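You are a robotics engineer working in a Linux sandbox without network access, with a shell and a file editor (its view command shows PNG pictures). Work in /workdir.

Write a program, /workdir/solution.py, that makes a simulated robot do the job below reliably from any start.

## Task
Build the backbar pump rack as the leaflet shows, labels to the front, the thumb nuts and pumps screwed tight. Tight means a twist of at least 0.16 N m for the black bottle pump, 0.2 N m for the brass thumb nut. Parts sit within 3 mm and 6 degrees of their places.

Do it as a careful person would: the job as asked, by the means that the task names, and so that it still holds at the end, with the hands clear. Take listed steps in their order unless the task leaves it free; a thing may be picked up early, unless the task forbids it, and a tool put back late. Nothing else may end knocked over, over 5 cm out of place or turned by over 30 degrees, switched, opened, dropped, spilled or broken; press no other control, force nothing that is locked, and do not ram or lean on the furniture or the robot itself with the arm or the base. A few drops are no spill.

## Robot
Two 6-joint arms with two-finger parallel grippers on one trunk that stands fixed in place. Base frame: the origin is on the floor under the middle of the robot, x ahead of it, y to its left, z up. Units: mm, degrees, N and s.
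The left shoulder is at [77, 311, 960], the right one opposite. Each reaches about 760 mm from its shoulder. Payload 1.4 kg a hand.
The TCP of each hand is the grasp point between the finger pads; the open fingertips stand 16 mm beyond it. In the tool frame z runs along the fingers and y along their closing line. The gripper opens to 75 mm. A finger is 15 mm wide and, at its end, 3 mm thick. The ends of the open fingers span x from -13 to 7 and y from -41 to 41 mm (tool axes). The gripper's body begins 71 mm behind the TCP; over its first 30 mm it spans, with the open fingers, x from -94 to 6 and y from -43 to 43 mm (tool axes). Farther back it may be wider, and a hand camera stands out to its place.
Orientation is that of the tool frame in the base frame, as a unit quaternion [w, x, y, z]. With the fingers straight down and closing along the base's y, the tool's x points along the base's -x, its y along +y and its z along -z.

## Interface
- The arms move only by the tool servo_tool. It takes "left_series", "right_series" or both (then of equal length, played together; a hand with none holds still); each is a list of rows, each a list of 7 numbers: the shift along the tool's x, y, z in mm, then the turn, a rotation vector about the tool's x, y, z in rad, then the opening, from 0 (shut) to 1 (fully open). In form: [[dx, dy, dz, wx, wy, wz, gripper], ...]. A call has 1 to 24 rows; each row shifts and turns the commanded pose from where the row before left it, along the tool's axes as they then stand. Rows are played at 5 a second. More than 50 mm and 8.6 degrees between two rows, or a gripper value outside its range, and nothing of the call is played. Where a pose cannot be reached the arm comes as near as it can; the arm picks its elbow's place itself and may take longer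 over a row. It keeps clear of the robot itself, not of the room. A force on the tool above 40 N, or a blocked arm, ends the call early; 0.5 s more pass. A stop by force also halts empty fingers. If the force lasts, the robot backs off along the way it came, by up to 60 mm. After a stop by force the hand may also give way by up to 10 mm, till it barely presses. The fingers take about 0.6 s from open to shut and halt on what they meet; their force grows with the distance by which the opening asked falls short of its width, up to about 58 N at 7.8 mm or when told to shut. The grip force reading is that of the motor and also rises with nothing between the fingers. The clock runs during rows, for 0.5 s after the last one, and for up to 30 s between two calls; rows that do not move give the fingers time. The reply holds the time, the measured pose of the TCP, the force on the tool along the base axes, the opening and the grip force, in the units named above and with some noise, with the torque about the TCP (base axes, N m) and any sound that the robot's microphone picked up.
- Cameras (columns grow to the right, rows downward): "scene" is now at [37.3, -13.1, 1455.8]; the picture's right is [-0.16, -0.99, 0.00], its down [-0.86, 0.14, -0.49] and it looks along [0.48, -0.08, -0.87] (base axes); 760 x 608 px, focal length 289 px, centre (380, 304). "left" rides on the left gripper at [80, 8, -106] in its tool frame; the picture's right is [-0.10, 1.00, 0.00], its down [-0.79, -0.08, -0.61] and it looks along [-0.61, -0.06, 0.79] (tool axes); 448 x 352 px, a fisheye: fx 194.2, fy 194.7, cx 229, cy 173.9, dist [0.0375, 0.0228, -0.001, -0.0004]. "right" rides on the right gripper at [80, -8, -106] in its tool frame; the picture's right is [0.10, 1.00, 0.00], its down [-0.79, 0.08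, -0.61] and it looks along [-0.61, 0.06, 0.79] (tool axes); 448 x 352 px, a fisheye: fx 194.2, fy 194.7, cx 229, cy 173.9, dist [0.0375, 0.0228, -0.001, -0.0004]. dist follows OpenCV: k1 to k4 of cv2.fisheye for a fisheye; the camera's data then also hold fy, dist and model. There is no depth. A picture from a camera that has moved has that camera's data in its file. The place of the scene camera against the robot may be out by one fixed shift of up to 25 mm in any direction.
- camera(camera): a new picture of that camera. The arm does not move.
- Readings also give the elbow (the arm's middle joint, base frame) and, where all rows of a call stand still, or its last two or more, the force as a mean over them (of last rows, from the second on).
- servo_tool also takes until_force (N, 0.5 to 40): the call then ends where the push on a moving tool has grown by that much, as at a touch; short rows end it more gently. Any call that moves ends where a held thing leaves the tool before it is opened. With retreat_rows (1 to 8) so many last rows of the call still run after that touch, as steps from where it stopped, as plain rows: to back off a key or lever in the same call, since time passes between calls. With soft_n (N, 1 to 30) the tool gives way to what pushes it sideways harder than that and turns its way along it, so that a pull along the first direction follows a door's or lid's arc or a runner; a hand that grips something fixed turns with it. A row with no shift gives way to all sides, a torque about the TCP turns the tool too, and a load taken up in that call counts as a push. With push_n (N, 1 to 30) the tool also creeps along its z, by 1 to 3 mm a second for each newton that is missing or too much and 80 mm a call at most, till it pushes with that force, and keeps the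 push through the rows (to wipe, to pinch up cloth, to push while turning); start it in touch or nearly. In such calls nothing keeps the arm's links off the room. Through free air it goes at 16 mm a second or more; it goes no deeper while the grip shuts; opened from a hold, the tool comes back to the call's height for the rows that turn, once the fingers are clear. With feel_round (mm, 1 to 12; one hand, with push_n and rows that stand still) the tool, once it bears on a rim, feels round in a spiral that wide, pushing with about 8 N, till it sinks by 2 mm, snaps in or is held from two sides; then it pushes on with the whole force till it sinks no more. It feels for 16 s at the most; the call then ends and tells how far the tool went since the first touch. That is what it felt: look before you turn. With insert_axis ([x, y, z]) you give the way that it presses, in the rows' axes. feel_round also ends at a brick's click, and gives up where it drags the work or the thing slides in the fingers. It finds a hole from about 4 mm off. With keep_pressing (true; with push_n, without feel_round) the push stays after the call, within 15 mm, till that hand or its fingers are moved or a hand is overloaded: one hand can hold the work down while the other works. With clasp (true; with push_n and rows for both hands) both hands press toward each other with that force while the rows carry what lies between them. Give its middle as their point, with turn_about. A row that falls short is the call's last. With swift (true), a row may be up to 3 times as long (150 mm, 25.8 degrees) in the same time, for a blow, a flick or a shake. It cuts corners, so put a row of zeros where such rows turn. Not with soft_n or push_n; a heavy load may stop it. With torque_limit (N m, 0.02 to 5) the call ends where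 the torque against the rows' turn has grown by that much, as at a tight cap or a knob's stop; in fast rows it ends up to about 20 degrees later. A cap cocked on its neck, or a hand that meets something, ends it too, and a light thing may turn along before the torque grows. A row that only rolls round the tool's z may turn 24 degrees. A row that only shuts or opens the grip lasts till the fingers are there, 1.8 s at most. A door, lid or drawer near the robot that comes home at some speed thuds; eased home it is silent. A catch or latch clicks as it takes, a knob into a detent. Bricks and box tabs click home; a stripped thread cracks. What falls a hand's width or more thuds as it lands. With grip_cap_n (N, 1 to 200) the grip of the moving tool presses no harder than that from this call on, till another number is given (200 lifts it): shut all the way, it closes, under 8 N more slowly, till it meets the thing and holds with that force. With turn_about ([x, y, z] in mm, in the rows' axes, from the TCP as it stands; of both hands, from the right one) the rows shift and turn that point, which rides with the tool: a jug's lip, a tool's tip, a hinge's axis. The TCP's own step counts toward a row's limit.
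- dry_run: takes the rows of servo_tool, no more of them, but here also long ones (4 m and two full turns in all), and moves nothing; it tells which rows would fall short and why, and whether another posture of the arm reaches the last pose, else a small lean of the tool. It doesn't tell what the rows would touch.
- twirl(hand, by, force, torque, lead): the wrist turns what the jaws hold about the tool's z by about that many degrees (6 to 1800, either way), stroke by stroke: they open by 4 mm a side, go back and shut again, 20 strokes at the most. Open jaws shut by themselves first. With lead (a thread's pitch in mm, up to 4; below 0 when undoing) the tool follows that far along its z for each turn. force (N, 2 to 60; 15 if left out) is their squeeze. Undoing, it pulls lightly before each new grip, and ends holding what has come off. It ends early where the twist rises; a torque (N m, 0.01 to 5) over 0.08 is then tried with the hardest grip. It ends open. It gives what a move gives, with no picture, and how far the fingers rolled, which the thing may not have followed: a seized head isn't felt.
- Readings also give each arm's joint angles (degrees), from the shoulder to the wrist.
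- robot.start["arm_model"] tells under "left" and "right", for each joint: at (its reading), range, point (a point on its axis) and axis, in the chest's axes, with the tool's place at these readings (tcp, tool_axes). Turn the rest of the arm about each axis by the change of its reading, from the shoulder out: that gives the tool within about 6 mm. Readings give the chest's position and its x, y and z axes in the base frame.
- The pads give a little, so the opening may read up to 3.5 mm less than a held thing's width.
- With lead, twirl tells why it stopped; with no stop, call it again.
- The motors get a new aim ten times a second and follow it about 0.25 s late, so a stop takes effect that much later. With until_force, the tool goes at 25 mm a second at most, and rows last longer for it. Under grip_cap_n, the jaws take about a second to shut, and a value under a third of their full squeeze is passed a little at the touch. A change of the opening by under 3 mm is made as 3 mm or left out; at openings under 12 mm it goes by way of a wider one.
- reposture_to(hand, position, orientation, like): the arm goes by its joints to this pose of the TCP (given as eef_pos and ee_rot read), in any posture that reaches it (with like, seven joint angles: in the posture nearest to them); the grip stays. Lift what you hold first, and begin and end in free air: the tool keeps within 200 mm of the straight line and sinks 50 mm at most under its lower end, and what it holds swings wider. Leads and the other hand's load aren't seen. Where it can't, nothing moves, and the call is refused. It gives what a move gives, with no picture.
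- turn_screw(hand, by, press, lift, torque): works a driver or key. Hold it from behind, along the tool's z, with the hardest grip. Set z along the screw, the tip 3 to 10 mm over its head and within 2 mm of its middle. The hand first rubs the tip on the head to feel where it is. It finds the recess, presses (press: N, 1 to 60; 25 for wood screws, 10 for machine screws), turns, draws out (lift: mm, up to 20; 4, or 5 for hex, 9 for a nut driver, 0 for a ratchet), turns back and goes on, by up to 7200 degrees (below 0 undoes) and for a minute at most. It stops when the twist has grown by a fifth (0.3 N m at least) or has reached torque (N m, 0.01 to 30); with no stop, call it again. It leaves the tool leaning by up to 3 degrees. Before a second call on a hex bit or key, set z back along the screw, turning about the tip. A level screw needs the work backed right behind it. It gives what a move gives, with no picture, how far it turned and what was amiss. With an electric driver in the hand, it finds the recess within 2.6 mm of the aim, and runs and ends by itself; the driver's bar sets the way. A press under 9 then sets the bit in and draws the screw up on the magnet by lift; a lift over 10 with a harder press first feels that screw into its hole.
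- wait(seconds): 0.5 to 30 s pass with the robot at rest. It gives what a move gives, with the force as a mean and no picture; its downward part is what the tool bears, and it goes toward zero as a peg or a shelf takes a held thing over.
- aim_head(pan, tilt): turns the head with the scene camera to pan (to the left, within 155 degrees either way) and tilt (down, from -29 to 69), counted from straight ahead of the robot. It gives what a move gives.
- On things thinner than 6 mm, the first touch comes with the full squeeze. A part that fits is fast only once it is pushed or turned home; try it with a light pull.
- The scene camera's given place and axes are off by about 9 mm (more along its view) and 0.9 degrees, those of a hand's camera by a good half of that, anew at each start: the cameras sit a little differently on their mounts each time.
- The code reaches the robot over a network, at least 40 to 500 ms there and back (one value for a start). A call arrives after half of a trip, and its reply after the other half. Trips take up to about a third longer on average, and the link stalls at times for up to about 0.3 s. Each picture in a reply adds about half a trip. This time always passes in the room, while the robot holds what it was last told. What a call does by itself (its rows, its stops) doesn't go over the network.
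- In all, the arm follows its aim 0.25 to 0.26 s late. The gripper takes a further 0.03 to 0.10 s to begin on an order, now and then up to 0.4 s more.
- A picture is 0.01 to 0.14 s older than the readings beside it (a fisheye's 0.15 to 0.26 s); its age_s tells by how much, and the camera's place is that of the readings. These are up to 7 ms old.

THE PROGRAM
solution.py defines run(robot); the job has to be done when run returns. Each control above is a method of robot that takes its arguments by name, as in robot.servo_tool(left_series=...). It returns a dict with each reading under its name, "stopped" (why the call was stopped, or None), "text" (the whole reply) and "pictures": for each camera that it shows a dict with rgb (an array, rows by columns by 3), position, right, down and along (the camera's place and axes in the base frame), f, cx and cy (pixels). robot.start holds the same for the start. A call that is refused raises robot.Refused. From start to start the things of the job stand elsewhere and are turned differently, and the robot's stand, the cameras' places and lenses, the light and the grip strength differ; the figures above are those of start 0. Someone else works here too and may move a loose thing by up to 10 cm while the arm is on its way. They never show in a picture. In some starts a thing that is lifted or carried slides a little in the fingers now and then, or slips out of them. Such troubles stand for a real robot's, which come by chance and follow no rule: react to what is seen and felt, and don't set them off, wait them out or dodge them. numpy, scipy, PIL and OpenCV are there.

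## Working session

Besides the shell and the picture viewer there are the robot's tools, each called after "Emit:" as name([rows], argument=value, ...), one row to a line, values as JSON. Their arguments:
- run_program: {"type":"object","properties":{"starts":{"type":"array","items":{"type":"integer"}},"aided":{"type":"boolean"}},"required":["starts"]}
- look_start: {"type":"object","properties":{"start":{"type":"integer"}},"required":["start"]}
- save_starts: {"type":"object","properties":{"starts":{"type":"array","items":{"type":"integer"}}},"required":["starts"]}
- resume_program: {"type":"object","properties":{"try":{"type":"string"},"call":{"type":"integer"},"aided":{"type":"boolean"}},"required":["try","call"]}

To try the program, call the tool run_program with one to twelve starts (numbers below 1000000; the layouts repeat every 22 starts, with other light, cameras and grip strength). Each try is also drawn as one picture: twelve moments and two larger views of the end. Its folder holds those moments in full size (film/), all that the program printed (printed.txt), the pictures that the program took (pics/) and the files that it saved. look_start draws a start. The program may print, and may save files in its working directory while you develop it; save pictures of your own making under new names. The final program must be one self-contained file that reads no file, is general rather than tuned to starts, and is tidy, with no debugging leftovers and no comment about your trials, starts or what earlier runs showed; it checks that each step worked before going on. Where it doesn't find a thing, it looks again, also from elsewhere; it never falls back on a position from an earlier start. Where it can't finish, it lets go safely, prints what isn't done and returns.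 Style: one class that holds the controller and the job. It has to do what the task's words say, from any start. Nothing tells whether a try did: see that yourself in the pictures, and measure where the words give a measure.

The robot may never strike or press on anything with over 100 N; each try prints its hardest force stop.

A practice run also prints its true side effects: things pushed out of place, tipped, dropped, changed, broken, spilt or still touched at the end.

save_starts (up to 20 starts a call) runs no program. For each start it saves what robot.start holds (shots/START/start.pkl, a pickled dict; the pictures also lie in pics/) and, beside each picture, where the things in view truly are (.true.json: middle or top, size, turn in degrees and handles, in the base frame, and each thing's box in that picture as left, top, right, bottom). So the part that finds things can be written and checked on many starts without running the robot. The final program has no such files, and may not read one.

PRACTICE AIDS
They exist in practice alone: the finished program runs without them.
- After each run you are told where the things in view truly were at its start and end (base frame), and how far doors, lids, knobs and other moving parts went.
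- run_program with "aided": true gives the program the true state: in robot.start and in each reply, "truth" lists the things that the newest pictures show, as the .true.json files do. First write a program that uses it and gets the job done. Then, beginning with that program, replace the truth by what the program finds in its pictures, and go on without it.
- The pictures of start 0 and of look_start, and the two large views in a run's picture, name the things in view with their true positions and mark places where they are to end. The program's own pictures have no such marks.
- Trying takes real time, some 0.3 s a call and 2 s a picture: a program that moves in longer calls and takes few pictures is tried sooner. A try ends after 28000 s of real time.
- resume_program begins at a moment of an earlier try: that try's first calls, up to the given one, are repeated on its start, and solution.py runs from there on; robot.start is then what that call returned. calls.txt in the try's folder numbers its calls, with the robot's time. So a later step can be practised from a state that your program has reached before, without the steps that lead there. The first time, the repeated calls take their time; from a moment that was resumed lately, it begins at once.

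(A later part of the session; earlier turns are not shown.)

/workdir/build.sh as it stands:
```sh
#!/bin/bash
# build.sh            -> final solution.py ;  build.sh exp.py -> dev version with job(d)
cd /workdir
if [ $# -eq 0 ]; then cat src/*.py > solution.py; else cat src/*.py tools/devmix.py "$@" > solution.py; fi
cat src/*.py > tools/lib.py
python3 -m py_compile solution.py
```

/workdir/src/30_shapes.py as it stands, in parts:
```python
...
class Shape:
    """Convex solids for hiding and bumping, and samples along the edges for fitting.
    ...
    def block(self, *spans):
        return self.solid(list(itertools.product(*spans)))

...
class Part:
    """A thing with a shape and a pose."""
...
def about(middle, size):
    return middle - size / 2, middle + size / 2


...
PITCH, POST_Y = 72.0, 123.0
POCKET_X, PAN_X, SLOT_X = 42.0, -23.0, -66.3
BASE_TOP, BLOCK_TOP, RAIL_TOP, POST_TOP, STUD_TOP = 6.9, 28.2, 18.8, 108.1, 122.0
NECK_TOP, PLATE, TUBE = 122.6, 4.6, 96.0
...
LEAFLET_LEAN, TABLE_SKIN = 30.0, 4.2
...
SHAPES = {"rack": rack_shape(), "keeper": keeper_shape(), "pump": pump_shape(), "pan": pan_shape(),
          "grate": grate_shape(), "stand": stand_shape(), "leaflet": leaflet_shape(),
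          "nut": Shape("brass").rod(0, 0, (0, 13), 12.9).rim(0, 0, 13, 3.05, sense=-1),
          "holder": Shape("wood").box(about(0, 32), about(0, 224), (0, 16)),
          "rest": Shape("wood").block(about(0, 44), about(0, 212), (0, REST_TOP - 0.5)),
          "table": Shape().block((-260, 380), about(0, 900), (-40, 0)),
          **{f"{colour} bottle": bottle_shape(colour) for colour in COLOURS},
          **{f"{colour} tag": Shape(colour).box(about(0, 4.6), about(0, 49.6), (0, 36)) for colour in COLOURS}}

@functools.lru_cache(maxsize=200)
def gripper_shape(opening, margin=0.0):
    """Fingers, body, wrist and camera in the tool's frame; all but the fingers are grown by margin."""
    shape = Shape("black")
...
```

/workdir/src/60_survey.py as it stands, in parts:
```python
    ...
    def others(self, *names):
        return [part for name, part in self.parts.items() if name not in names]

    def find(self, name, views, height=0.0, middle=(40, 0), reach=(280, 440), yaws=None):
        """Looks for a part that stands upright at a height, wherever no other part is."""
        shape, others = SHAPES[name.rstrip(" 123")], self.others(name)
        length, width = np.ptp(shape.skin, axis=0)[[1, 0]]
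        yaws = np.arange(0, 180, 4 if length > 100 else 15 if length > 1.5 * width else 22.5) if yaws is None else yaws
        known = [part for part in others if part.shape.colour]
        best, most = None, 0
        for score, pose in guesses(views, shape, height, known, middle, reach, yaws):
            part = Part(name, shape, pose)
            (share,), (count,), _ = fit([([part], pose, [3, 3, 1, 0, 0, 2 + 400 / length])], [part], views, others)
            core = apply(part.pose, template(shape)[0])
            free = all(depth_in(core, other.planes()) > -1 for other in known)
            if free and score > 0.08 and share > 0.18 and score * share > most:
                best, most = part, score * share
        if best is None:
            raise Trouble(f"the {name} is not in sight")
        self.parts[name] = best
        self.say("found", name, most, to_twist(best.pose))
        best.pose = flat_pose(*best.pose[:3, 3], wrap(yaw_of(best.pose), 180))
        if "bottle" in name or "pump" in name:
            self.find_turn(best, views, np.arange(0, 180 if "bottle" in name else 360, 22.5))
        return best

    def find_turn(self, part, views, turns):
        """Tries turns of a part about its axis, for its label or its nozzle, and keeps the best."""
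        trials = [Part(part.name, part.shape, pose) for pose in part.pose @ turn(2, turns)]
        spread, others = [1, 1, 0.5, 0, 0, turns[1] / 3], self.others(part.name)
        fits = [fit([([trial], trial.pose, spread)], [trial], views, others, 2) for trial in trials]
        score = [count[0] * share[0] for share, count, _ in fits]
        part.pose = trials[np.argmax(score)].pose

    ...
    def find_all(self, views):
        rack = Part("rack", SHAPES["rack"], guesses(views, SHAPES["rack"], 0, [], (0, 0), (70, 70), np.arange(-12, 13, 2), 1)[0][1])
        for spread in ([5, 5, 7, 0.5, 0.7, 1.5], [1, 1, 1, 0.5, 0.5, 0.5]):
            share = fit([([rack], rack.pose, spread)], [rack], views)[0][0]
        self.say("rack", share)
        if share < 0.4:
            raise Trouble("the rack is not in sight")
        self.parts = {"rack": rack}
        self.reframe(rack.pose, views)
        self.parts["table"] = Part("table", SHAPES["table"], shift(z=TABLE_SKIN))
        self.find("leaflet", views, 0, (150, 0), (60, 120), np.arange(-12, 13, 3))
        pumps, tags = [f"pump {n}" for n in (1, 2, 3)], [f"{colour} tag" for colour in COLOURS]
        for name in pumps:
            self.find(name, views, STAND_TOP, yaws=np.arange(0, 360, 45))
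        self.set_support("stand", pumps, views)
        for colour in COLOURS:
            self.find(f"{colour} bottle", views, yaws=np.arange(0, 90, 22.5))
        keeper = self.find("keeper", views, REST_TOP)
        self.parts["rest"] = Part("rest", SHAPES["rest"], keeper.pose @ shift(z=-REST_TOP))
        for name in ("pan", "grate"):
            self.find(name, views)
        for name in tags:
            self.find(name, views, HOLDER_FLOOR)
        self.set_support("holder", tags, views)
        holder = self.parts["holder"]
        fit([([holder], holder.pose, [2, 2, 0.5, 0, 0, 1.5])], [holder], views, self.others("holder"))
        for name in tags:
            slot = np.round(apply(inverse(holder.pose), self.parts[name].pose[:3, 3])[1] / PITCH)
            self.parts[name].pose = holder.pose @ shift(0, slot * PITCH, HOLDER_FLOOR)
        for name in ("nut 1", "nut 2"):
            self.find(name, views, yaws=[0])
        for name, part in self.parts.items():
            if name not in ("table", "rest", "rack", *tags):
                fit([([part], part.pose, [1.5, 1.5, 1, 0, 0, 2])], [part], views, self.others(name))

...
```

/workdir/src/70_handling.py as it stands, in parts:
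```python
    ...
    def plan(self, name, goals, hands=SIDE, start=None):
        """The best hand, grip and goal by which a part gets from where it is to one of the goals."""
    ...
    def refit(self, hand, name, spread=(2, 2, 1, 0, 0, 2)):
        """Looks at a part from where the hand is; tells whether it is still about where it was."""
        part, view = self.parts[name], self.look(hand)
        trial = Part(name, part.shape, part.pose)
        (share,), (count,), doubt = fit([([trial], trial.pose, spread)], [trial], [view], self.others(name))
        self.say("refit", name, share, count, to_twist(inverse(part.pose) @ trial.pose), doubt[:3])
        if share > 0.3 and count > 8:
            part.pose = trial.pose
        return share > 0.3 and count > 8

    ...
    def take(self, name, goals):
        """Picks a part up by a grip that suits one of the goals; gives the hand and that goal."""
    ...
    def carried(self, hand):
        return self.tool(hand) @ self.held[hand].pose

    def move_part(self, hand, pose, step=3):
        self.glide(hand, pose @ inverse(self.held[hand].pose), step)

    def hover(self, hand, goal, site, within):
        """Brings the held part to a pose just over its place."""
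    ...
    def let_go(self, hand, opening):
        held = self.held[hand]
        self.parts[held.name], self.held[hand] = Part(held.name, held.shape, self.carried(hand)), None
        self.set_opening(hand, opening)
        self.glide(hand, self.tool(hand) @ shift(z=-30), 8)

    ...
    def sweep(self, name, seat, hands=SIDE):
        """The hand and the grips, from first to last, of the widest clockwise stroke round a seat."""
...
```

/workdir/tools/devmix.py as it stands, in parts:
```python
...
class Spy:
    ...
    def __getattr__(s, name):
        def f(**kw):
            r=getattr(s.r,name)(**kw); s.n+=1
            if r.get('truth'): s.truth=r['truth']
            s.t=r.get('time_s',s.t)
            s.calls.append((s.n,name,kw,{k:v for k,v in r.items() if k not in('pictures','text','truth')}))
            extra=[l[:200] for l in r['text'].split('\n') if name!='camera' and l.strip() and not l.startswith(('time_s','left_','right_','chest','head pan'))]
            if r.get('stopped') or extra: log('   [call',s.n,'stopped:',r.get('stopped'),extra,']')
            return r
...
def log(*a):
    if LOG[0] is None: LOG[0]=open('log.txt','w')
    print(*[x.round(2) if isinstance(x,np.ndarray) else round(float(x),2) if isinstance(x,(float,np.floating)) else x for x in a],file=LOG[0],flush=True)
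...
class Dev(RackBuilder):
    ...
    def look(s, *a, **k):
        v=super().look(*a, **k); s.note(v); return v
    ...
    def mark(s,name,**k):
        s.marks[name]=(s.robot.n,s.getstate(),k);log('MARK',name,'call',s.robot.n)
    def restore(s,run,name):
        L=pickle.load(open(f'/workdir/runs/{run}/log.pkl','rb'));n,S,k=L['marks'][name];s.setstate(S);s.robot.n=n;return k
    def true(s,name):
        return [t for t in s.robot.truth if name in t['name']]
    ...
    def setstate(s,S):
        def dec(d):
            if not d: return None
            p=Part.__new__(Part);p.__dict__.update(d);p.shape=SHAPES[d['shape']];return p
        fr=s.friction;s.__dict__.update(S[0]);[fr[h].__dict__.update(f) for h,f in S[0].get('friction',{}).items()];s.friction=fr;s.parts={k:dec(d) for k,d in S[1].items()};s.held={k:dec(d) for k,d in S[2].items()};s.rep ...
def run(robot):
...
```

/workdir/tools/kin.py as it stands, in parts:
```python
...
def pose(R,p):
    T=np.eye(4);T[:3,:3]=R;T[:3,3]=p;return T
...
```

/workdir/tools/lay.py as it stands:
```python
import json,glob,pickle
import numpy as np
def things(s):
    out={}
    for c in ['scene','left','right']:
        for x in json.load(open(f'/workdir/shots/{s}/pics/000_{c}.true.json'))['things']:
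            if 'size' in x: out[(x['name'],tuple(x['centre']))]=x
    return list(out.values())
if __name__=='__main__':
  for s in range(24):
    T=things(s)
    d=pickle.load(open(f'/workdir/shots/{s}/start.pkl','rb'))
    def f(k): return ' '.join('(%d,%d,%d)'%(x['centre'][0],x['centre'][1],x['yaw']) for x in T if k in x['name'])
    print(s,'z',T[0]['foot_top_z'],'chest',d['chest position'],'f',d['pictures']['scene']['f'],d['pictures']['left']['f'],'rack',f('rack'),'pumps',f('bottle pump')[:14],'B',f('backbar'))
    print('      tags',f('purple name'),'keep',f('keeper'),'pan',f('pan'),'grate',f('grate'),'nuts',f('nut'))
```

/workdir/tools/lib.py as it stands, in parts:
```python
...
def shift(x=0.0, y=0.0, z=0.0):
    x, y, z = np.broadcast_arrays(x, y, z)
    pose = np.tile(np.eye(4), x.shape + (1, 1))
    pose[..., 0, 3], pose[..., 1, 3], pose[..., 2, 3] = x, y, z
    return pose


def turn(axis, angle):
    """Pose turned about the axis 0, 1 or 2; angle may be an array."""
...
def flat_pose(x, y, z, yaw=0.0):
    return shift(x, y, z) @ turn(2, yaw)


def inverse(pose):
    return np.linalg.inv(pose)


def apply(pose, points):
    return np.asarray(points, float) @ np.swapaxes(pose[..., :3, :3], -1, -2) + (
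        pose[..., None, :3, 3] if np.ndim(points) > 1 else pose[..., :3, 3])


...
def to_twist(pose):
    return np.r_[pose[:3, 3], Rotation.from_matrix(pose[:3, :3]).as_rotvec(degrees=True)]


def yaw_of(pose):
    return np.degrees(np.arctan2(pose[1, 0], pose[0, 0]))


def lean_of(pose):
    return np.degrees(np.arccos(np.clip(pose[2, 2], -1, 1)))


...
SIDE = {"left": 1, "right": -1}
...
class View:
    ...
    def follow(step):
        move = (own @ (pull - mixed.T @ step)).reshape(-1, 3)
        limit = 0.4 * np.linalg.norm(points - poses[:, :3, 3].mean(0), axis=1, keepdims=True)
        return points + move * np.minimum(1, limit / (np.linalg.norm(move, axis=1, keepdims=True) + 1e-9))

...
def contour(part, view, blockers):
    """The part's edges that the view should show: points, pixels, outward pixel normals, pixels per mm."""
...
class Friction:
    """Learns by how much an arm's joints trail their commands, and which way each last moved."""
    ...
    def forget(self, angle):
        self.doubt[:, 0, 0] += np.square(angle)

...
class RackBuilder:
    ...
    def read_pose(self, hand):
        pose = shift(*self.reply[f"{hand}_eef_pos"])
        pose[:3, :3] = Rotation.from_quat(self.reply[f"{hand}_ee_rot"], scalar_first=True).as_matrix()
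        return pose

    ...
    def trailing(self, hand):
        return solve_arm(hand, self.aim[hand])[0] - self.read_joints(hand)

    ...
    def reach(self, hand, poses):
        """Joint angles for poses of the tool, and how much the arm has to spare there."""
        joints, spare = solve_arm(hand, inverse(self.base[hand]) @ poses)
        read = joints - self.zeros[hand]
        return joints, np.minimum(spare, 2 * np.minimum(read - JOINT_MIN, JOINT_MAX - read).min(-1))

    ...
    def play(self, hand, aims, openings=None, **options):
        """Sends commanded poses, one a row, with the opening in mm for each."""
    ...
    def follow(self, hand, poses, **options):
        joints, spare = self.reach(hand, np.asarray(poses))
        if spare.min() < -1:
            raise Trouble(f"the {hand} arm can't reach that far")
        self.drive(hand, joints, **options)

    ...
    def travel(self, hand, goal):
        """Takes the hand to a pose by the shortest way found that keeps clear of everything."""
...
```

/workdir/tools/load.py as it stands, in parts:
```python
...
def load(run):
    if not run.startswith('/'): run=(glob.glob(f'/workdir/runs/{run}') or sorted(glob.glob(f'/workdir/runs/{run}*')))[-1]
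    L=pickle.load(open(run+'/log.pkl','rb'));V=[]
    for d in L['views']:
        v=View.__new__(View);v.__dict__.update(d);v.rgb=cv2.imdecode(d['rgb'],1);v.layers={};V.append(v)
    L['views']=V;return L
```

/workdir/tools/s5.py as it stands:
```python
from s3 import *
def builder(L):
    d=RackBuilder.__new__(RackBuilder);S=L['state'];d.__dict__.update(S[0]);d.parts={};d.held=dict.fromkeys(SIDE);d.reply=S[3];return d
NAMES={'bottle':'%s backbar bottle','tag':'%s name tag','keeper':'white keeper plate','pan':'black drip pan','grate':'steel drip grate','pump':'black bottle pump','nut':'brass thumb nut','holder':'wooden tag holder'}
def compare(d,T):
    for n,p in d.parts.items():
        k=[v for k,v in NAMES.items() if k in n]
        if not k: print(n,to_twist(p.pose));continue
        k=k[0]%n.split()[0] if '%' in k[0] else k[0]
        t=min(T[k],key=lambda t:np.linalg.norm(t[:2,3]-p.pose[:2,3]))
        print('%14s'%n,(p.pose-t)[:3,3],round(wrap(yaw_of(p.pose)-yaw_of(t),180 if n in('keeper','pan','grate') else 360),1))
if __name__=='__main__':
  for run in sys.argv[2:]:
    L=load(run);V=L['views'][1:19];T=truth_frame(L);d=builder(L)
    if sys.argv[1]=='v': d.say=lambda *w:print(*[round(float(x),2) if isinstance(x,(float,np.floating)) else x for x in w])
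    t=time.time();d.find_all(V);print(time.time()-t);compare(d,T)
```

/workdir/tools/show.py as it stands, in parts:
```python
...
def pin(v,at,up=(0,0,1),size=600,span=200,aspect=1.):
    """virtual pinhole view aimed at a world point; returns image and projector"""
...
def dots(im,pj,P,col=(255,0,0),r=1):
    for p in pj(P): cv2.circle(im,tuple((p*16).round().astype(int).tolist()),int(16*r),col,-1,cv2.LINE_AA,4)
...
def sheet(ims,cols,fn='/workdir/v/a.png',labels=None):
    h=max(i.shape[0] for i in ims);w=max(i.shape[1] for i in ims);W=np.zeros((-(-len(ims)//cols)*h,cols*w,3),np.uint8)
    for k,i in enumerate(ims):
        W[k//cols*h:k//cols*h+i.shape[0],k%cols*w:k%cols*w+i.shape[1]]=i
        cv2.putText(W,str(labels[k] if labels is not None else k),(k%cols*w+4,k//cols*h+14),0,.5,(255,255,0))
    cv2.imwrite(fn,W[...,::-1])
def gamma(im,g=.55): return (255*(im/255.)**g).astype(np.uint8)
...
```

```bash
cd /workdir && sed -i "s/'chest','head pan'))\]/'chest','head pan')) and 'joints allow' not in l]/" tools/devmix.py && grep '^R ' runs/015_start18/log.txt | cut -c1-220; tail -1 runs/015_start18/log.txt; grep nudge runs/015_start18/log.txt | sed -n 1,24p
```

```text
R 0 [-5.25 -1.03 -4.99] 5 False [1.68 0.02 0.65] [4.25 1.08 2.44] [-0.1  -0.36 -0.3  -0.53 -0.08  0.04  0.2   0.87  0.55  0.74  0.53  0.43]
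R 1 [1.53 1.31 0.64] 4 True [-0.36 -0.33  0.09] [ 0.25  0.98 -0.64] [-0.08 -0.29 -0.42 -0.09 -0.16 -0.    0.21  0.84  0.63  0.76  0.52  0.42]
R 0 [-0.24 -0.27  0.95] 0 True [-0.24 -0.27  0.95] [-0.2  -0.05  0.58] [-0.   -0.27 -0.28 -0.35 -0.03  0.03  0.2   0.84  0.64  0.77  0.51  0.42]
R 1 [ 0.96 -0.58 -0.39] 5 False [-0.41  1.26  0.14] [ 1.51 -0.18  0.71] [ 0.02 -0.37 -0.38 -0.15 -0.06 -0.13  0.2   0.87  0.58  0.74  0.49  0.45]
R 0 [0.2  1.63 0.41] 3 True [ 0.14  0.25 -1.21] [-0.65 -0.66  0.73] [-0.12 -0.39 -0.23 -0.12 -0.15 -0.18  0.2   0.86  0.61  0.77  0.48  0.43]
R 1 [-0.79 -0.6  -0.86] 2 True [ 0.35 -0.32 -0.28] [-1.26 -0.04 -2.75] [-0.12 -0.37 -0.24 -0.07 -0.15 -0.18  0.2   0.85  0.58  0.74  0.48  0.43]
R 0 [-2.01 -0.06 -0.9 ] 5 True [ 0.47  0.33 -0.23] [1.05 0.03 0.75] [-0.11 -0.36  0.01 -0.44 -0.25 -0.18  0.2   0.84  0.54  0.66  0.48  0.43]
R 1 [ 1.06 -0.48 -0.66] 4 True [ 0.02 -0.4  -1.05] [-1.84 -1.08 -1.29] [-0.07 -0.35 -0.17 -0.14 -0.23 -0.27  0.2   0.83  0.55  0.65  0.48  0.41]
R 0 [-2.65  1.52 -0.74] 5 False [-1.28 -0.51 -2.52] [1.65 1.16 1.3 ] [-0.2  -0.42 -0.2  -0.13 -0.11 -0.21  0.19  0.83  0.54  0.64  0.48  0.4 ]
R 1 [ 2.17 -1.38  2.19] 5 True [-0.4  -0.13 -0.68] [ 0.07 -0.16  0.62] [-0.07 -0.38 -0.34  0.   -0.09 -0.19  0.19  0.84  0.55  0.65  0.47  0.37]
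R 0 [-0.45 -2.19  0.85] 3 True [0.08 0.21 0.54] [-0.26  0.41  0.6 ] [-0.07 -0.27 -0.2  -0.41 -0.17  0.09  0.19  0.85  0.56  0.65  0.47  0.38]
R 1 [-1.01  0.55 -1.46] 5 False [-0.2  -0.16  1.56] [-1.42 -0.6  -1.11] [-0.06 -0.32 -0.19 -0.08 -0.07  0.13  0.19  0.86  0.56  0.64  0.45  0.37]
R 0 [-0.8  -0.5  -1.81] 2 True [ 0.15 -0.35 -0.65] [-0.96 -0.77 -1.96] [-0.06 -0.39 -0.32  0.11 -0.04  0.13  0.18  0.85  0.57  0.64  0.44  0.37]
R 1 [-2.07 -1.45 -0.82] 5 False [-0.83  0.2  -0.99] [1.36 0.14 0.88] [-0.08 -0.35 -0.57 -0.03 -0.01  0.15  0.19  0.85  0.57  0.64  0.45  0.39]
R 0 [-0.31  0.96  0.83] 2 True [-0.48  0.08  0.71] [-0.22  0.89 -0.2 ] [-0.11 -0.29 -0.28 -0.35 -0.11  0.14  0.18  0.84  0.57  0.64  0.45  0.38]
R 1 [-1.    0.91  0.71] 5 False [-2.3  -1.49 -0.64] [-1.45 -1.16 -3.12] [-0.13 -0.32 -0.22 -0.1  -0.05 -0.1   0.19  0.84  0.57  0.63  0.44  0.39]
R 0 [-3.48 -0.68 -1.29] 1 True [ 0.07 -0.01  0.47] [0.89 0.56 0.61] [-0.11 -0.2  -0.38 -0.27 -0.1  -0.2   0.19  0.84  0.57  0.63  0.44  0.4 ]
R 1 [-1.28  0.24  0.2 ] 2 True [ 0.27 -0.45 -0.6 ] [1.39 0.53 2.6 ] [-0.21 -0.18 -0.52 -0.01 -0.09 -0.18  0.19  0.85  0.57  0.64  0.44  0.4 ]
R 0 [ 0.24 -0.81 -1.31] 5 False [-1.25 -0.33 -0.41] [-2.64 -1.22 -2.63] [-0.2  -0.25 -0.43 -0.06 -0.16  0.02  0.19  0.84  0.57  0.63  0.44  0.42]
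R 1 [ 0.39 -0.87  0.93] 5 True [ 0.2  -0.07 -0.99] [ 0.64  0.35 -0.84] [-0.16 -0.22 -0.53 -0.06 -0.06 -0.03  0.2   0.84  0.56  0.62  0.44  0.43]
R 0 [0.57 1.09 1.  ] 2 True [ 0.06 -0.06 -0.08] [1.75 0.35 0.18] [-0.13 -0.24 -0.32 -0.19  0.   -0.13  0.2   0.84  0.57  0.62  0.44  0.43]
R 1 [-0.11  0.52 -0.29] 2 True [ 0.15  0.21 -0.54] [-1.35 -1.15 -0.85] [-0.16 -0.25 -0.29 -0.29 -0.17 -0.09  0.19  0.84  0.57  0.63  0.43  0.43]
R 0 [ 1.53  0.57 -0.84] 5 False [-0.42 -0.62  0.13] [1.36 1.23 1.04] [-0.01 -0.26 -0.45 -0.17 -0.11  0.13  0.19  0.84  0.56  0.61  0.43  0.43]
R 1 [-1.26 -0.09 -0.21] 5 True [-0.31  0.19  0.2 ] [0.21 2.28 0.31] [-0.03 -0.27 -0.52  0.04 -0.02 -0.03  0.2   0.84  0.55  0.61  0.43  0.43]
cpu 2.58 robot 358.1 calls 317
114 179   nudge [ 0.   -0.43  0.   -0.68  0.37  0.  ] [-0.01 -0.32 -0.1  -0.07  0.3   0.01] [ 0.26  0.53  0.02 -0.86  0.49  0.28]
115 180   nudge [ 0.   -0.18  0.   -0.52  0.07  0.  ] [ 0.07 -0.16 -0.19 -0.26  0.47  0.04] [ 0.17 -1.3  -0.06 -1.46  0.63  0.15]
116 181   nudge [ 0.14  0.    0.   -0.08  0.    0.  ] [ 0.45 -0.03  0.04 -0.22  0.07  0.05] [ 0.04 -1.32 -0.02 -1.73  0.23  0.05]
117 181   nudge [0.   0.16 0.   0.   0.53 0.  ] [-0.14  0.09  0.14 -0.68  0.32 -0.12] [-0.01 -0.81 -0.22 -1.59  0.03 -0.  ]
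118 182   nudge [0.   0.   0.   0.61 0.11 0.  ] [-0.08  0.1  -0.24  0.63  0.28 -0.  ] [ 0.09  0.69 -0.42 -0.45  0.63  0.14]
124 188   nudge [ 0.    0.    0.26  0.    0.   -0.17] [-0.01 -0.01 -0.05  0.02  0.15 -0.2 ] [ 0.22  0.62 -0.03 -0.52  0.64 -0.33]
125 188   nudge [0.04 0.   0.28 0.   0.   0.  ] [ 0.15 -0.08  0.36 -0.24  0.06 -0.02] [ 0.1   0.18  0.38 -0.36  0.13 -0.42]
126 190   nudge [0.   0.   0.12 0.   0.15 0.  ] [-0.04  0.01  0.21  0.07  0.31  0.06] [ 0.08  0.04  0.31 -0.03 -0.04 -0.19]
127 190   nudge [ 0.08 -0.26  0.    0.    0.    0.  ] [ 0.11 -0.38 -0.03  0.15  0.06  0.1 ] [ 0.04 -0.13  0.23 -0.17  0.29 -0.15]
138 200   nudge [0.12 0.   0.07 0.   0.   0.  ] [ 0.21  0.08  0.42 -0.34  0.02  0.06] [ 0.26  0.48  0.3  -0.83  0.53 -0.23]
139 201   nudge [ 0.   -0.31  0.    0.    0.17  0.  ] [-0.05 -0.12 -0.07  0.03  0.41 -0.11] [ 0.17 -0.02  0.03 -0.23  0.27 -0.21]
140 202   nudge [ 0.16 -0.18  0.    0.    0.    0.  ] [ 0.05 -0.47 -0.02  0.1  -0.3  -0.02] [ 0.14 -1.53 -0.08 -0.3   0.3  -0.03]
141 203   nudge [ 0.    0.14  0.    0.   -0.14  0.  ] [ 0.14  0.15  0.05 -0.04 -0.03  0.01] [ 0.34 -1.31 -0.19 -0.4   0.41 -0.03]
142 204   nudge [ 0.    0.    0.    0.    0.   -0.24] [-0.11 -0.04  0.06 -0.12 -0.25 -0.12] [ 0.03  0.58 -0.31 -0.31 -0.66 -0.06]
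148 209   nudge [-0.16  0.    0.13  0.    0.    0.  ] [-0.16 -0.06  0.02  0.04 -0.07  0.  ] [-0.35  0.39  0.42 -0.88 -0.58 -0.41]
149 210   nudge [-0.05  0.    0.1   0.    0.    0.  ] [0.03 0.04 0.3  0.11 0.23 0.03] [-0.36  0.06  0.52 -0.51 -0.29 -0.29]
150 211   nudge [ 0.    0.    0.   -0.38  0.    0.  ] [ 0.01 -0.02  0.15 -0.64 -0.09 -0.03] [-0.44 -0.2   0.32 -0.4  -0.45 -0.26]
156 216   nudge [ 0.    0.    0.   -0.18  0.    0.  ] [-0.03 -0.09  0.05 -0.34  0.2   0.03] [ 0.08  0.64  0.15 -0.76 -0.18 -0.32]
157 217   nudge [0.07 0.   0.08 0.   0.   0.  ] [-0.12  0.02  0.01  0.08 -0.18 -0.04] [ 0.01  0.28 -0.08 -0.74 -0.36 -0.28]
163 222   nudge [-0.11  0.    0.   -0.32  0.    0.  ] [-0.2   0.09 -0.05 -0.03 -0.1  -0.03] [-0.38 -1.1   0.26 -1.05 -0.79 -0.26]
164 223   nudge [ 0.    0.    0.   -0.27 -0.07  0.  ] [ 0.16 -0.05  0.15 -0.25  0.11  0.13] [-0.29 -0.81  0.14 -1.34 -0.41 -0.19]
165 224   nudge [ 0.   -0.08  0.   -0.14  0.    0.  ] [-0.08 -0.03 -0.19 -0.81 -0.05  0.04] [-0.35 -0.52 -0.12 -1.36 -0.9  -0.31]
166 225   nudge [0.   0.   0.   0.83 0.   0.  ] [-0.05  0.03  0.06  1.36 -0.12 -0.13] [-0.15 -1.23  0.08 -0.7  -0.53 -0.28]
167 226   nudge [ 0.    0.    0.   -0.54  0.    0.  ] [ 0.06  0.04  0.04 -0.77  0.05 -0.02] [-0.08 -0.81 -0.07 -0.09 -0.27 -0.1 ]
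```

```bash
cd /workdir/tools && cat load.py p1.py show.py; grep MARK ../runs/013_start1/log.txt | tail -3
```

```text
import pickle,glob,sys
from lib import *
np.set_printoptions(precision=2,suppress=True,linewidth=170)
def load(run):
    if not run.startswith('/'): run=(glob.glob(f'/workdir/runs/{run}') or sorted(glob.glob(f'/workdir/runs/{run}*')))[-1]
    L=pickle.load(open(run+'/log.pkl','rb'));V=[]
    for d in L['views']:
        v=View.__new__(View);v.__dict__.update(d);v.rgb=cv2.imdecode(d['rgb'],1);v.layers={};V.append(v)
    L['views']=V;return L
from s5 import *
from lay import things
def layout(s):
    T=things(s);P=sorted([t for t in T if 'bottle pump' in t['name']],key=lambda t:t['centre'][0])
    F=flat_pose(*P[1]['centre'][:2],740,P[0]['yaw']+90)@shift(15.5+5.6,-283.5)
    d=RackBuilder.__new__(RackBuilder);d.base={h:inverse(F) for h in SIDE};d.zeros={h:np.zeros(6) for h in SIDE};d.held=dict.fromkeys(SIDE)
    d.parts={'rack':Part('rack',SHAPES['rack'],np.eye(4)),'leaflet':Part('leaflet',SHAPES['leaflet'],shift(135)),'stand':Part('stand',SHAPES['stand'],shift(-12.5,283.5))}
    cnt={}
    for t in T:
        p=inverse(F)@flat_pose(*t['centre'][:2],740,t['yaw']+90);n=t['name'];w=n.split()
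        if 'backbar' in n: k,z=w[0]+' bottle',0
        elif 'name tag' in n: k,z=w[0]+' tag',5
        elif 'keeper' in n: k,z='keeper',14
        elif 'pump' in n and 'bottle' in n: k,z='pump',103;p=p@shift(5.6)
        elif w[-1] in('pan','grate','nut','holder'): k,z=w[-1],0
        else: continue
        name=k
        if k in('pump','nut'): cnt[k]=cnt.get(k,0)+1;name=f'{k} {cnt[k]}'
        d.parts[name]=Part(name,SHAPES[k],p@shift(z=z))
    d.parts['rest']=Part('rest',SHAPES['rest'],d.parts['keeper'].pose@shift(z=-14))
    return d,F
def steps():
    two=lambda *p:[shift(*p),shift(*p)@turn(2,180)]
    ys=(72,0,-72)
    return ([(f'{c} bottle',two(42,y,BASE_TOP)) for c,y in zip(COLOURS,ys)]+[('keeper',two(42,0,POST_TOP))]
      +[(f'nut {k+1}',list(shift(42,y,POST_TOP+PLATE)@turn(2,np.arange(0,360,30)))) for k,y in enumerate((123,-123))]
      +[(f'pump {k+1}',list(shift(42,y,115)@turn(2,np.arange(0,360,30)))) for k,y in enumerate(ys)]
      +[('pan',two(PAN_X,0,BASE_TOP)),('grate',two(PAN_X,0,BASE_TOP+2))]+[(f'{c} tag',[shift(SLOT_X,y,BASE_TOP)]) for c,y in zip(COLOURS,ys)])
if __name__=='__main__':
  for s in map(int,sys.argv[1:]):
    d,F=layout(s);out=[];t=time.time()
    for name,goals in steps():
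        if name not in d.parts: out.append('?');continue
        try:
            h,g,w,goal=d.plan(name,goals);P=goal@g
            out.append('%s%d/%d(%d,%d)'%(h[0],round(np.degrees(np.arctan2(P[1,2],P[0,2]))),round(180-lean_of(P)),d.report[1],d.report[2])+('y%d'%P[1,3] if name in('keeper','pan') else '')+('w%d'%w if name in ('pan','green tag') else ''))
        except Trouble: out.append('--'+name);goal=goals[0]
        d.parts[name].pose=goal
    print(s,int(F[0,3]),' '.join(out),round(time.time()-t),flush=True)
from load import *
def pin(v,at,up=(0,0,1),size=600,span=200,aspect=1.):
    """virtual pinhole view aimed at a world point; returns image and projector"""
    z=unit(np.array(at,float)-v.pose[:3,3]);x=unit(np.cross(z,up));y=np.cross(z,x);R=np.c_[x,y,z]
    f=size/span*np.linalg.norm(np.array(at)-v.pose[:3,3]);W=int(size*aspect)
    r,c=np.indices((size,W));d=np.dstack([(c-W/2)/f,(r-size/2)/f,np.ones((size,W))])@R.T
    uv=v.project(d+v.pose[:3,3]).astype(np.float32)
    im=cv2.remap(v.rgb,uv[...,0],uv[...,1],cv2.INTER_CUBIC)
    def pj(P):
        L=(np.asarray(P,float)-v.pose[:3,3])@R;return L[...,:2]/np.maximum(L[...,2:],1)*f+[W/2,size/2]
    return im,pj
def lines(im,pj,Ls,col=(255,0,0),t=1):
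    for L in Ls: cv2.polylines(im,[(pj(L)*16).round().astype(np.int32)],False,col,t,cv2.LINE_AA,4)
def dots(im,pj,P,col=(255,0,0),r=1):
    for p in pj(P): cv2.circle(im,tuple((p*16).round().astype(int).tolist()),int(16*r),col,-1,cv2.LINE_AA,4)
def boxl(lo,hi,T=np.eye(4)):
    C=np.array(list(itertools.product(*zip(lo,hi))),float)
    return [apply(T,C[[i,j]]) for i in range(8) for j in range(i) if bin(i^j).count('1')==1]
def circ(c,r,T=np.eye(4)):
    a=np.linspace(0,2*np.pi,40);return [apply(T,np.array(c)+r*np.c_[np.cos(a),np.sin(a),0*a])]
def sheet(ims,cols,fn='/workdir/v/a.png',labels=None):
    h=max(i.shape[0] for i in ims);w=max(i.shape[1] for i in ims);W=np.zeros((-(-len(ims)//cols)*h,cols*w,3),np.uint8)
    for k,i in enumerate(ims):
        W[k//cols*h:k//cols*h+i.shape[0],k%cols*w:k%cols*w+i.shape[1]]=i
        cv2.putText(W,str(labels[k] if labels is not None else k),(k%cols*w+4,k//cols*h+14),0,.5,(255,255,0))
    cv2.imwrite(fn,W[...,::-1])
def gamma(im,g=.55): return (255*(im/255.)**g).astype(np.uint8)
def ortho(V,F,ar,br,scale=4,axes=(0,1,2),level=0,mind=.35,maxd=330,top=8):
    """plane of frame F: picture's up = axes[0], left = axes[1]"""
    a=np.arange(ar[1],ar[0],-1/scale);b=np.arange(br[1],br[0],-1/scale)
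    P=np.zeros((len(a),len(b),3));P[...,axes[0]]=a[:,None];P[...,axes[1]]=b[None];P[...,axes[2]]=level
    P=apply(F,P.reshape(-1,3)).reshape(P.shape);S=[];Q=[]
    for v in V:
        d=v.pose[:3,3]-P;dist=np.linalg.norm(d,axis=-1);c=np.abs(d@F[:3,axes[2]])/dist
        uv=v.project(P).astype(np.float32);ok=v.inside(uv)&(c>mind)&(dist<maxd)&(uv[...,1]<140+np.abs(np.abs(uv[...,0]-228)-50)*.6)
        if ok.mean()<.05: continue
        S.append(cv2.remap(v.rgb,uv[...,0],uv[...,1],cv2.INTER_CUBIC));Q.append(np.where(ok,(c/dist)**3*1e6,0))
    S=np.array(S,np.float32);Q=np.array(Q,np.float32)
    im=((S*Q[...,None]).sum(0)/(Q.sum(0)[...,None]+1e-9)).clip(0,255).astype(np.uint8)
    for k in range(int(np.ceil(ar[0]/10))*10,int(ar[1]),10):
        r=int((ar[1]-k)*scale);im[r,::6]=(255,0,0);cv2.putText(im,str(k),(0,r+3),0,.33,(255,0,255))
    for k in range(int(np.ceil(br[0]/10))*10,int(br[1]),10):
        c=int((br[1]-k)*scale);im[::6,c]=(255,0,0);cv2.putText(im,str(k),(c-10,im.shape[0]-3),0,.3,(255,0,255))
    return im
MARK green call 115
MARK keeper hover 0 call 137
MARK keeper call 142
```

```bash
cd /workdir && python3 - <<'E'
import re
def sub(f,a,b,n=1):
    s=open(f).read();assert a in s,(f,a);open(f,'w').write(s.replace(a,b) if n==0 else s.replace(a,b,n))
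sub('src/30_shapes.py','''          "table": Shape().block((-260, 380), about(0, 900), (-40, 0)),
''','')
sub('src/30_shapes.py','''

@functools.lru_cache(maxsize=200)''','''TABLE = Part("table", Shape().block((-260, 380), about(0, 900), (-40, TABLE_SKIN)), np.eye(4))


@functools.lru_cache(maxsize=200)''')
f='src/60_survey.py'
sub(f,'''        self.parts["table"] = Part("table", SHAPES["table"], shift(z=TABLE_SKIN))
''','')
sub(f,'''    def find(self''','''    def blockers(self, *names):
        """What may hide the named parts."""
        return self.others(*names) + [TABLE]

    def find(self''')
sub(f,'SHAPES[name.rstrip(" 123")], self.others(name)','SHAPES[name.rstrip(" 123")], self.blockers(name)')
sub(f,'turns[1] / 3], self.others(part.name)','turns[1] / 3], self.blockers(part.name)')
sub(f,'views, self.others(','views, self.blockers(',0)
sub(f,'("table", "rest"','("rest"')
f='src/70_handling.py'
sub(f,'[view], self.others(','[view], self.blockers(',0)
sub('tools/devmix.py',"for k,d in S[1].items()};s.held","for k,d in S[1].items() if k!='table'};s.held")
E
cat > tools/ex10.py <<'E'
def tr(d,n): return [(np.round(apply(d.F,t['centre']),1),t['yaw']) for t in d.true(n)]
def job(d):
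    d.restore('013_start1','keeper');d.F=shift(z=-740)
    for h in SIDE: d.friction[h].forget(.3)
    seat=shift(POCKET_X,POST_Y,POST_TOP+PLATE);name='nut 1'
    hand,grips=d.sweep(name,seat);log('sweep',hand,len(grips),yaw_of(grips[0]@turn(2,180)),180-lean_of(grips[0]))
    hand2,goal=d.take(name,list(seat@turn(2,np.arange(0,360,30))));d.mark('nut taken',hand=hand2,goal=goal)
    held=d.held[hand2];log(hand2,d.true('nut'))
    if hand2==hand:
        goal=seat@turn(2,yaw_of(grips[0])-yaw_of(inverse(held.pose)))
        if d.reach(hand,goal@inverse(held.pose))[1]<3: log('unreach');goal=goal@turn(2,-30)
    hand=hand2
    d.travel(hand,shift(z=24)@goal@inverse(held.pose))
    d.hover(hand,shift(z=13)@goal,['rack'],.6);d.mark('nut hover',hand=hand,goal=goal);log(tr(d,'nut'))
    for z in (10,7,4):
        d.move_part(hand,shift(z=z)@goal,2);v=d.look(hand);log('z',z,to_twist(inverse(goal)@d.carried(hand)),d.trailing(hand),tr(d,'nut'))
    d.mark('nut down',hand=hand,goal=goal)
    for k in range(4):
        now=d.carried(hand);a=yaw_of(now)
        d.follow(hand,flat_pose(*goal[:2,3],now[2,3]-2,a-np.arange(4,21,4))@inverse(held.pose),free=False)
        v=d.look(hand);log('turned',to_twist(inverse(goal)@d.carried(hand)),d.trailing(hand),d.reply[hand+'_wrist_torque'],tr(d,'nut'))
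    d.mark('stroke',hand=hand,goal=goal)
    d.let_go(hand,40);d.look(hand);log(tr(d,'nut'))
E
./build.sh tools/ex10.py && cd tools && python3 - <<'E'
from load import *
L=load('013_start1');exec(open('devmix.py').read())
d=Dev.__new__(Dev);d.friction={h:Friction() for h in SIDE};d.setstate(L['marks']['keeper'][1])
seat=shift(POCKET_X,POST_Y,POST_TOP+PLATE)
h,g=d.sweep('nut 1',seat);print(h,len(g),yaw_of(g[0]@turn(2,180)),180-lean_of(g[0]))
h,g,w,goal=d.plan('nut 1',list(seat@turn(2,np.arange(0,360,30))));print(h,180-lean_of(g),d.report)
E
```

```text
left 19 45.00000000000001 25.0
right 45.0 (np.float64(14.9), np.float64(8.2), np.float64(34.0))
```

```bash
cd /workdir && sed -i "s/seat=shift(POCKET_X,POST_Y,POST_TOP+PLATE);name/seat=shift(POCKET_X,-POST_Y,POST_TOP+PLATE);name/" tools/ex10.py && ./build.sh tools/ex10.py && cd tools && python3 - <<'E'
from load import *
L=load('013_start1');exec(open('devmix.py').read())
d=Dev.__new__(Dev);d.friction={h:Friction() for h in SIDE};d.setstate(L['marks']['keeper'][1])
seat=shift(POCKET_X,-POST_Y,POST_TOP+PLATE)
h,g=d.sweep('nut 1',seat);print(h,len(g),yaw_of(g[0]@turn(2,180)),180-lean_of(g[0]))
h,g,w,goal=d.plan('nut 1',list(seat@turn(2,np.arange(0,360,30))));print(h,180-lean_of(g),d.report)
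E
```

```text
right 19 82.50000000000001 25.0
right 45.0 (np.float64(15.4), np.float64(8.7), np.float64(34.0))
```

Emit:
resume_program(try="013_start1", call=142, aided=true)

```text
start 1: the program ran to its end; ended at 281 s after 31 calls; force stops 0; side effects: none; picture: runs/016_start1/film.png
truly, at the start (base frame, mm): purple backbar bottle middle [544.0, 145.0, 801.0], turned -5.0 degrees; purple name tag middle [352.0, 23.0, 763.0], turned -97.0 degrees; orange backbar bottle middle [641.0, 284.0, 801.0], turned -100.0 degrees; orange name tag middle [343.0, -48.0, 763.0], turned -97.0 degrees; green backbar bottle middle [446.0, 326.0, 801.0], turned -152.0 degrees; green name tag middle [360.0, 95.0, 763.0], turned -97.0 degrees; white keeper plate middle [421.0, -215.0, 756.0], turned -2.0 degrees; black drip pan middle [566.0, -313.0, 748.0], turned 2.0 degrees; steel drip grate middle [507.0, -420.0, 752.0], turned -7.0 degrees; black bottle pump middle [379.0, 248.0, 816.0], turned -90.0 degrees; black bottle pump middle [454.0, 248.0, 816.0], turned -90.0 degrees; black bottle pump middle [529.0, 248.0, 816.0], turned -90.0 degrees; brass thumb nut middle [301.0, -325.0, 746.0], turned -99.0 degrees; brass thumb nut middle [356.0, -314.0, 746.0], turned -72.0 degrees; wooden plate rest middle [421.0, -215.0, 747.0], turned -92.0 degrees; small yellow t-shirt middle [438.0, 558.0, 770.0], its own corners (two of the hem, then the upper outer ends) [[422.0, 593.0, 748.0], [420.0, 566.0, 741.0], [352.0, 501.0, 741.0], [538.0, 587.0, 741.0]], the middle of its top edge [463.0, 516.0, 741.0], 21% lying open
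truly, at the end (base frame, mm): purple backbar bottle middle [517.0, 37.0, 809.0], turned -89.0 degrees; purple name tag middle [352.0, 23.0, 763.0], turned -97.0 degrees; orange backbar bottle middle [517.0, -35.0, 809.0], turned -91.0 degrees; orange name tag middle [343.0, -48.0, 763.0], turned -97.0 degrees; green backbar bottle middle [517.0, -107.0, 809.0], turned 90.0 degrees; green name tag middle [360.0, 95.0, 763.0], turned -97.0 degrees; white keeper plate middle [517.0, -34.0, 850.0], turned 90.0 degrees; black drip pan middle [566.0, -313.0, 748.0], turned 2.0 degrees; steel drip grate middle [507.0, -420.0, 752.0], turned -7.0 degrees; black bottle pump middle [379.0, 248.0, 816.0], turned -90.0 degrees; black bottle pump middle [454.0, 248.0, 816.0], turned -90.0 degrees; black bottle pump middle [529.0, 248.0, 816.0], turned -90.0 degrees; brass thumb nut middle [548.0, -195.0, 752.0], turned -60.0 degrees; brass thumb nut middle [356.0, -314.0, 746.0], turned -72.0 degrees; wooden plate rest middle [421.0, -215.0, 747.0], turned -92.0 degrees; steel pump rack middle [474.0, -35.0, 801.0], turned -90.0 degrees
```

```bash
cd /workdir; grep -v nudge runs/016_start1/log.txt | cut -c1-260
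```

```text
sweep right 19 82.5 25.0
142 0 plan nut 1 right (np.float64(15.4), np.float64(8.7), np.float64(34.0)) 45.01 45.0
145 249 refit nut 1 0.3 12.72 [ 0.34 -1.46 -0.42  0.   -0.   -0.  ] [1.14 1.19 0.62]
147 251 refit nut 1 0.5 22.07 [ 0.5  -0.2   0.29  0.   -0.   -0.  ] [1.21 1.24 0.43]
148 252 before settle [-3.32  2.03 -1.49]
149 254 after settle [ 1.19 -0.56  0.22]
150 256 closed 24.2 16.2
151 257 lifted [ 3.09 -1.45 26.8 ] [ 0.07 -0.44 -0.74  0.44  0.23  0.09]
152 257 in hand nut 1 0.41 18.13 [ 0.44 -0.47  0.37  0.03 -0.18 -0.  ] [0.81 0.52 1.25 0.68 1.15 0.94] 24.2
MARK nut taken call 152
right [{'name': 'brass thumb nut', 'centre': [305.0, -327.0, 773.0], 'size': [26.0, 25.0, 13.0], 'yaw': -100.0, 'tilt': 0, 'foot_top_z': [766.0, 779.0]}, {'name': 'brass thumb nut', 'centre': [356.0, -314.0, 746.0], 'size': [26.0, 25.0, 13.0], 'yaw': -72.0, 't
154 263 in hand nut 1 0.31 13.72 [-0.05 -0.29  0.05  0.05 -0.21 -0.07] [0.8  0.5  1.23 0.68 1.49 0.95] 24.2
154 263 located [0.74] [227.81] [ 0.4  -1.49  0.26] [0.43 0.49 0.47 0.11 0.12 0.1 ]
154 263 seen [ 0.36 -0.8  12.1  -0.19 -0.07  0.08]
155 265 glided [-0.34 -0.36 -0.99 -0.13  0.03  0.08] [ 0.2   0.66  0.37 -0.83 -0.29  0.46]
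155 265 settled True [-0.34 -0.36 -0.99 -0.13  0.03  0.08] [ 0.2   0.66  0.37 -0.83 -0.29  0.46]
156 265 in hand nut 1 0.35 14.96 [-0.01 -0.16  0.01  0.02 -0.07 -0.02] [0.82 0.51 1.24 0.68 1.16 0.96] 24.2
156 265 located [0.76] [222.82] [-0.01 -0.08 -0.29] [0.43 0.48 0.63 0.12 0.13 0.1 ]
156 265 seen [-0.27 -0.51 -1.28 -0.08 -0.01  0.09]
MARK nut hover call 156
[(array([ 517., -157.,  130.]), -62.0), (array([ 356., -314.,    6.]), -72.0)]
z 10 [ 1.   -0.5  10.09 -0.09 -0.33  0.12] [ 0.21  0.65  0.42 -0.62 -0.16  0.46] [(array([ 518., -156.,  128.]), -62.0), (array([ 356., -314.,    6.]), -72.0)]
z 7 [ 1.05 -0.7   9.66 -0.13 -0.32  0.04] [ 0.21  0.84  0.71 -0.93  0.37  0.36] [(array([ 518., -156.,  128.]), -62.0), (array([ 356., -314.,    6.]), -72.0)]
z 4 [ 0.95 -0.71  9.5  -0.13 -0.32  0.06] [ 0.25  1.01  1.09 -1.56  0.41  0.41] [(array([ 518., -156.,  128.]), -62.0), (array([ 356., -314.,    6.]), -72.0)]
MARK nut down call 162
turned [  4.5   -0.92  10.03   0.13  -1.24 -19.86] [ 0.22 -0.47  0.37  0.44  0.8   0.08] [-0.01, 0.07, 0.07] [(array([ 522., -155.,  129.]), -82.0), (array([ 356., -314.,    6.]), -72.0)]
turned [  4.32  -2.8    9.59   0.09  -1.13 -39.47] [ 0.43 -0.84  0.69  0.21  0.86  0.67] [0.05, 0.04, 0.06] [(array([ 523., -156.,  129.]), -102.0), (array([ 356., -314.,    6.]), -72.0)]
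turned [  4.66  -4.04   9.9    0.46  -1.28 -59.39] [ 0.62 -0.78  0.59  0.54  0.85  0.47] [-0.05, 0.13, 0.05] [(array([ 524., -157.,  129.]), -121.0), (array([ 356., -314.,    6.]), -72.0)]
turned [  0.64  -1.17   9.65   0.33  -0.32 -79.16] [ 0.44  0.93 -0.79  0.73  0.76  0.54] [-0.02, 0.02, 0.05] [(array([ 519., -158.,  128.]), -141.0), (array([ 356., -314.,    6.]), -72.0)]
MARK stroke call 170
   [call 171 stopped: None ['heard: thud'] ]
[(array([ 548., -195.,   12.]), -60.0), (array([ 356., -314.,    6.]), -72.0)]
cpu 2.79 robot 280.2 calls 173
```

```bash
cd /workdir/tools && cat > o1.py <<'E'
from show import *
exec(open('devmix.py').read())
def dev(L,mark=None):
    d=Dev.__new__(Dev);d.friction={h:Friction() for h in SIDE};d.setstate(L['marks'][mark][1] if mark else L['state']);return d
def over(v,parts,at,span=80,size=450,g=.7,draw=True):
    im,pj=pin(v,at,size=size,span=span);im=gamma(im,g)
    if draw:
      for p in parts:
        i,P,*_=contour(p,v,parts);dots(im,pj,P,(255,0,0),1.2)
    return im
E
rm -f ../v/a.png; python3 - <<'E'
from o1 import *
L=load('016_start1');d=dev(L,'nut hover');V=L['views'];h=d.held['right']
ims=[]
for v in V[2:8]:
    nut=Part('n',h.shape,v.pose@inverse(v.mount)@h.pose);ims.append(over(v,list(d.parts.values())+[nut],nut.pose[:3,3],70))
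sheet(ims,3,labels=[v.call for v in V[2:8]])
E
```

```text
(no output)
```

View /workdir/v/a.png

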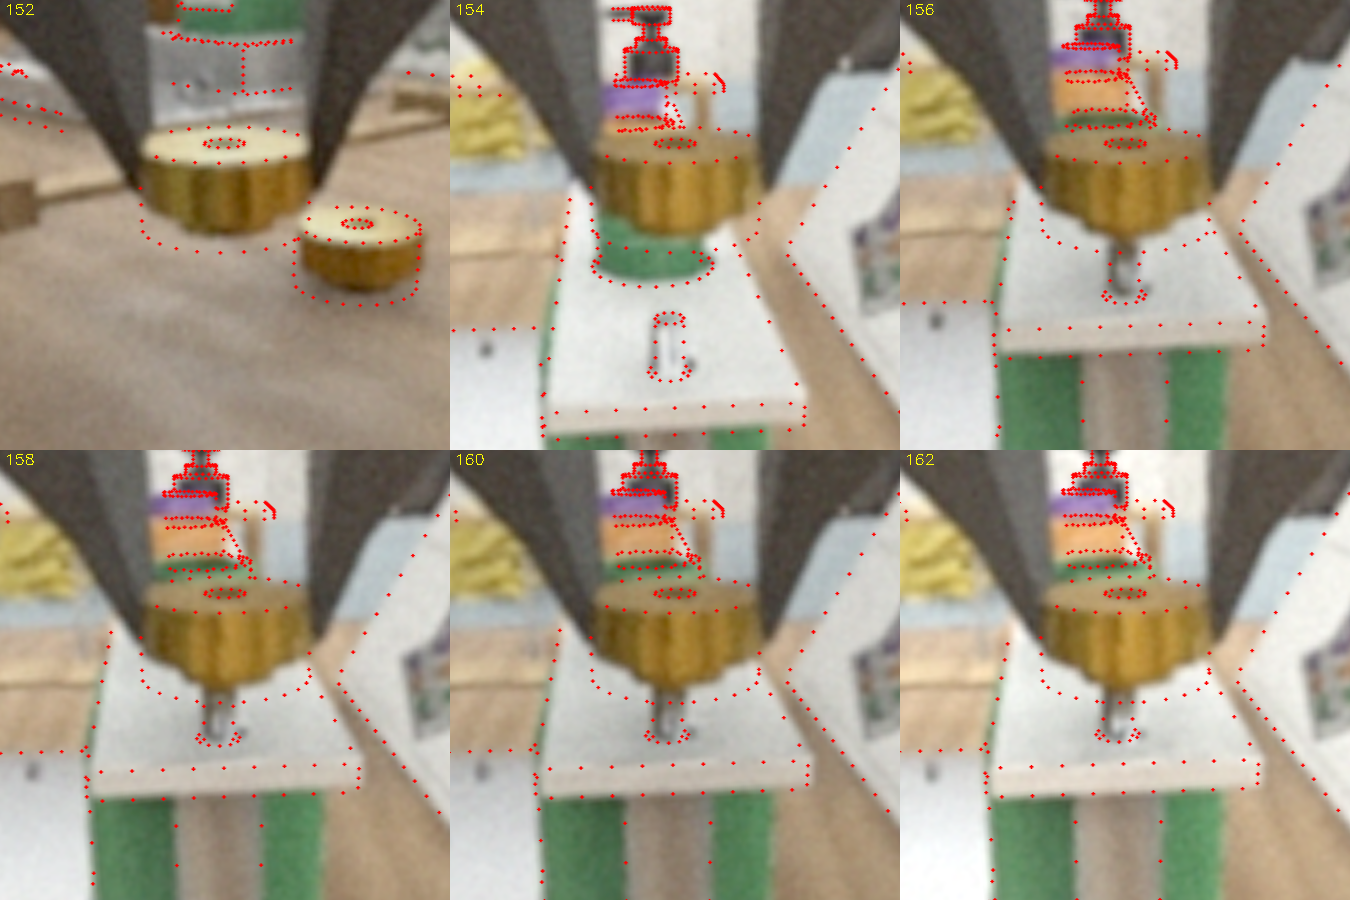

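```bash
cd /workdir && head -3 runs/016_start1/calls.txt; tail -2 runs/016_start1/calls.txt; cat > tools/ex11.py <<'E'
def tr(d,n): return [(np.round(apply(shift(z=-740),t['centre']),1),t['yaw'],t['tilt']) for t in d.true(n)][:1]
def job(d):
    k=d.restore('016_start1','nut hover');hand,goal=k['hand'],k['goal'];held=d.held[hand]
    def rep(*w,look=True):
        if look: d.look(hand)
        log(d.robot.n,*w,to_twist(inverse(goal)@d.carried(hand)),d.trailing(hand),d.reply[hand+'_ft_force'],d.reply[hand+'_wrist_torque'],tr(d,'nut') if look else '')
    d.move_part(hand,shift(z=9)@goal,2);rep('touch')
    down=(d.aim[hand][:3,:3].T@-Z).tolist()
    d.play(hand,[d.aim[hand]]*3,push_n=4,feel_round=5,insert_axis=down);log(d.reply['text'][:1500]);rep('felt')
    d.play(hand,[d.aim[hand]]*3);rep('still')
    for dx,dy in ((4,0),(-4,0),(0,4),(0,-4),(0,0)):
        d.play(hand,[shift(dx,dy)@d.aim[hand]]*2);rep('wiggle',dx,dy,look=False)
        d.play(hand,[shift(-dx,-dy)@d.aim[hand]]*2);rep('back',look=False)
    rep('end');d.mark('felt',hand=hand,goal=goal)
    d.aim[hand]=d.read_pose(hand)
    for k in range(4):
        now=d.carried(hand);a=yaw_of(now)
        d.follow(hand,flat_pose(*now[:2,3],now[2,3]-2,a-np.arange(4,21,4))@inverse(held.pose),free=False);rep('turned')
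E
./build.sh tools/ex11.py
```

```text
1 2.5 s servo_tool
2 7.2 s servo_tool
3 7.4 s camera
172 280.2 s servo_tool
173 280.4 s camera
```

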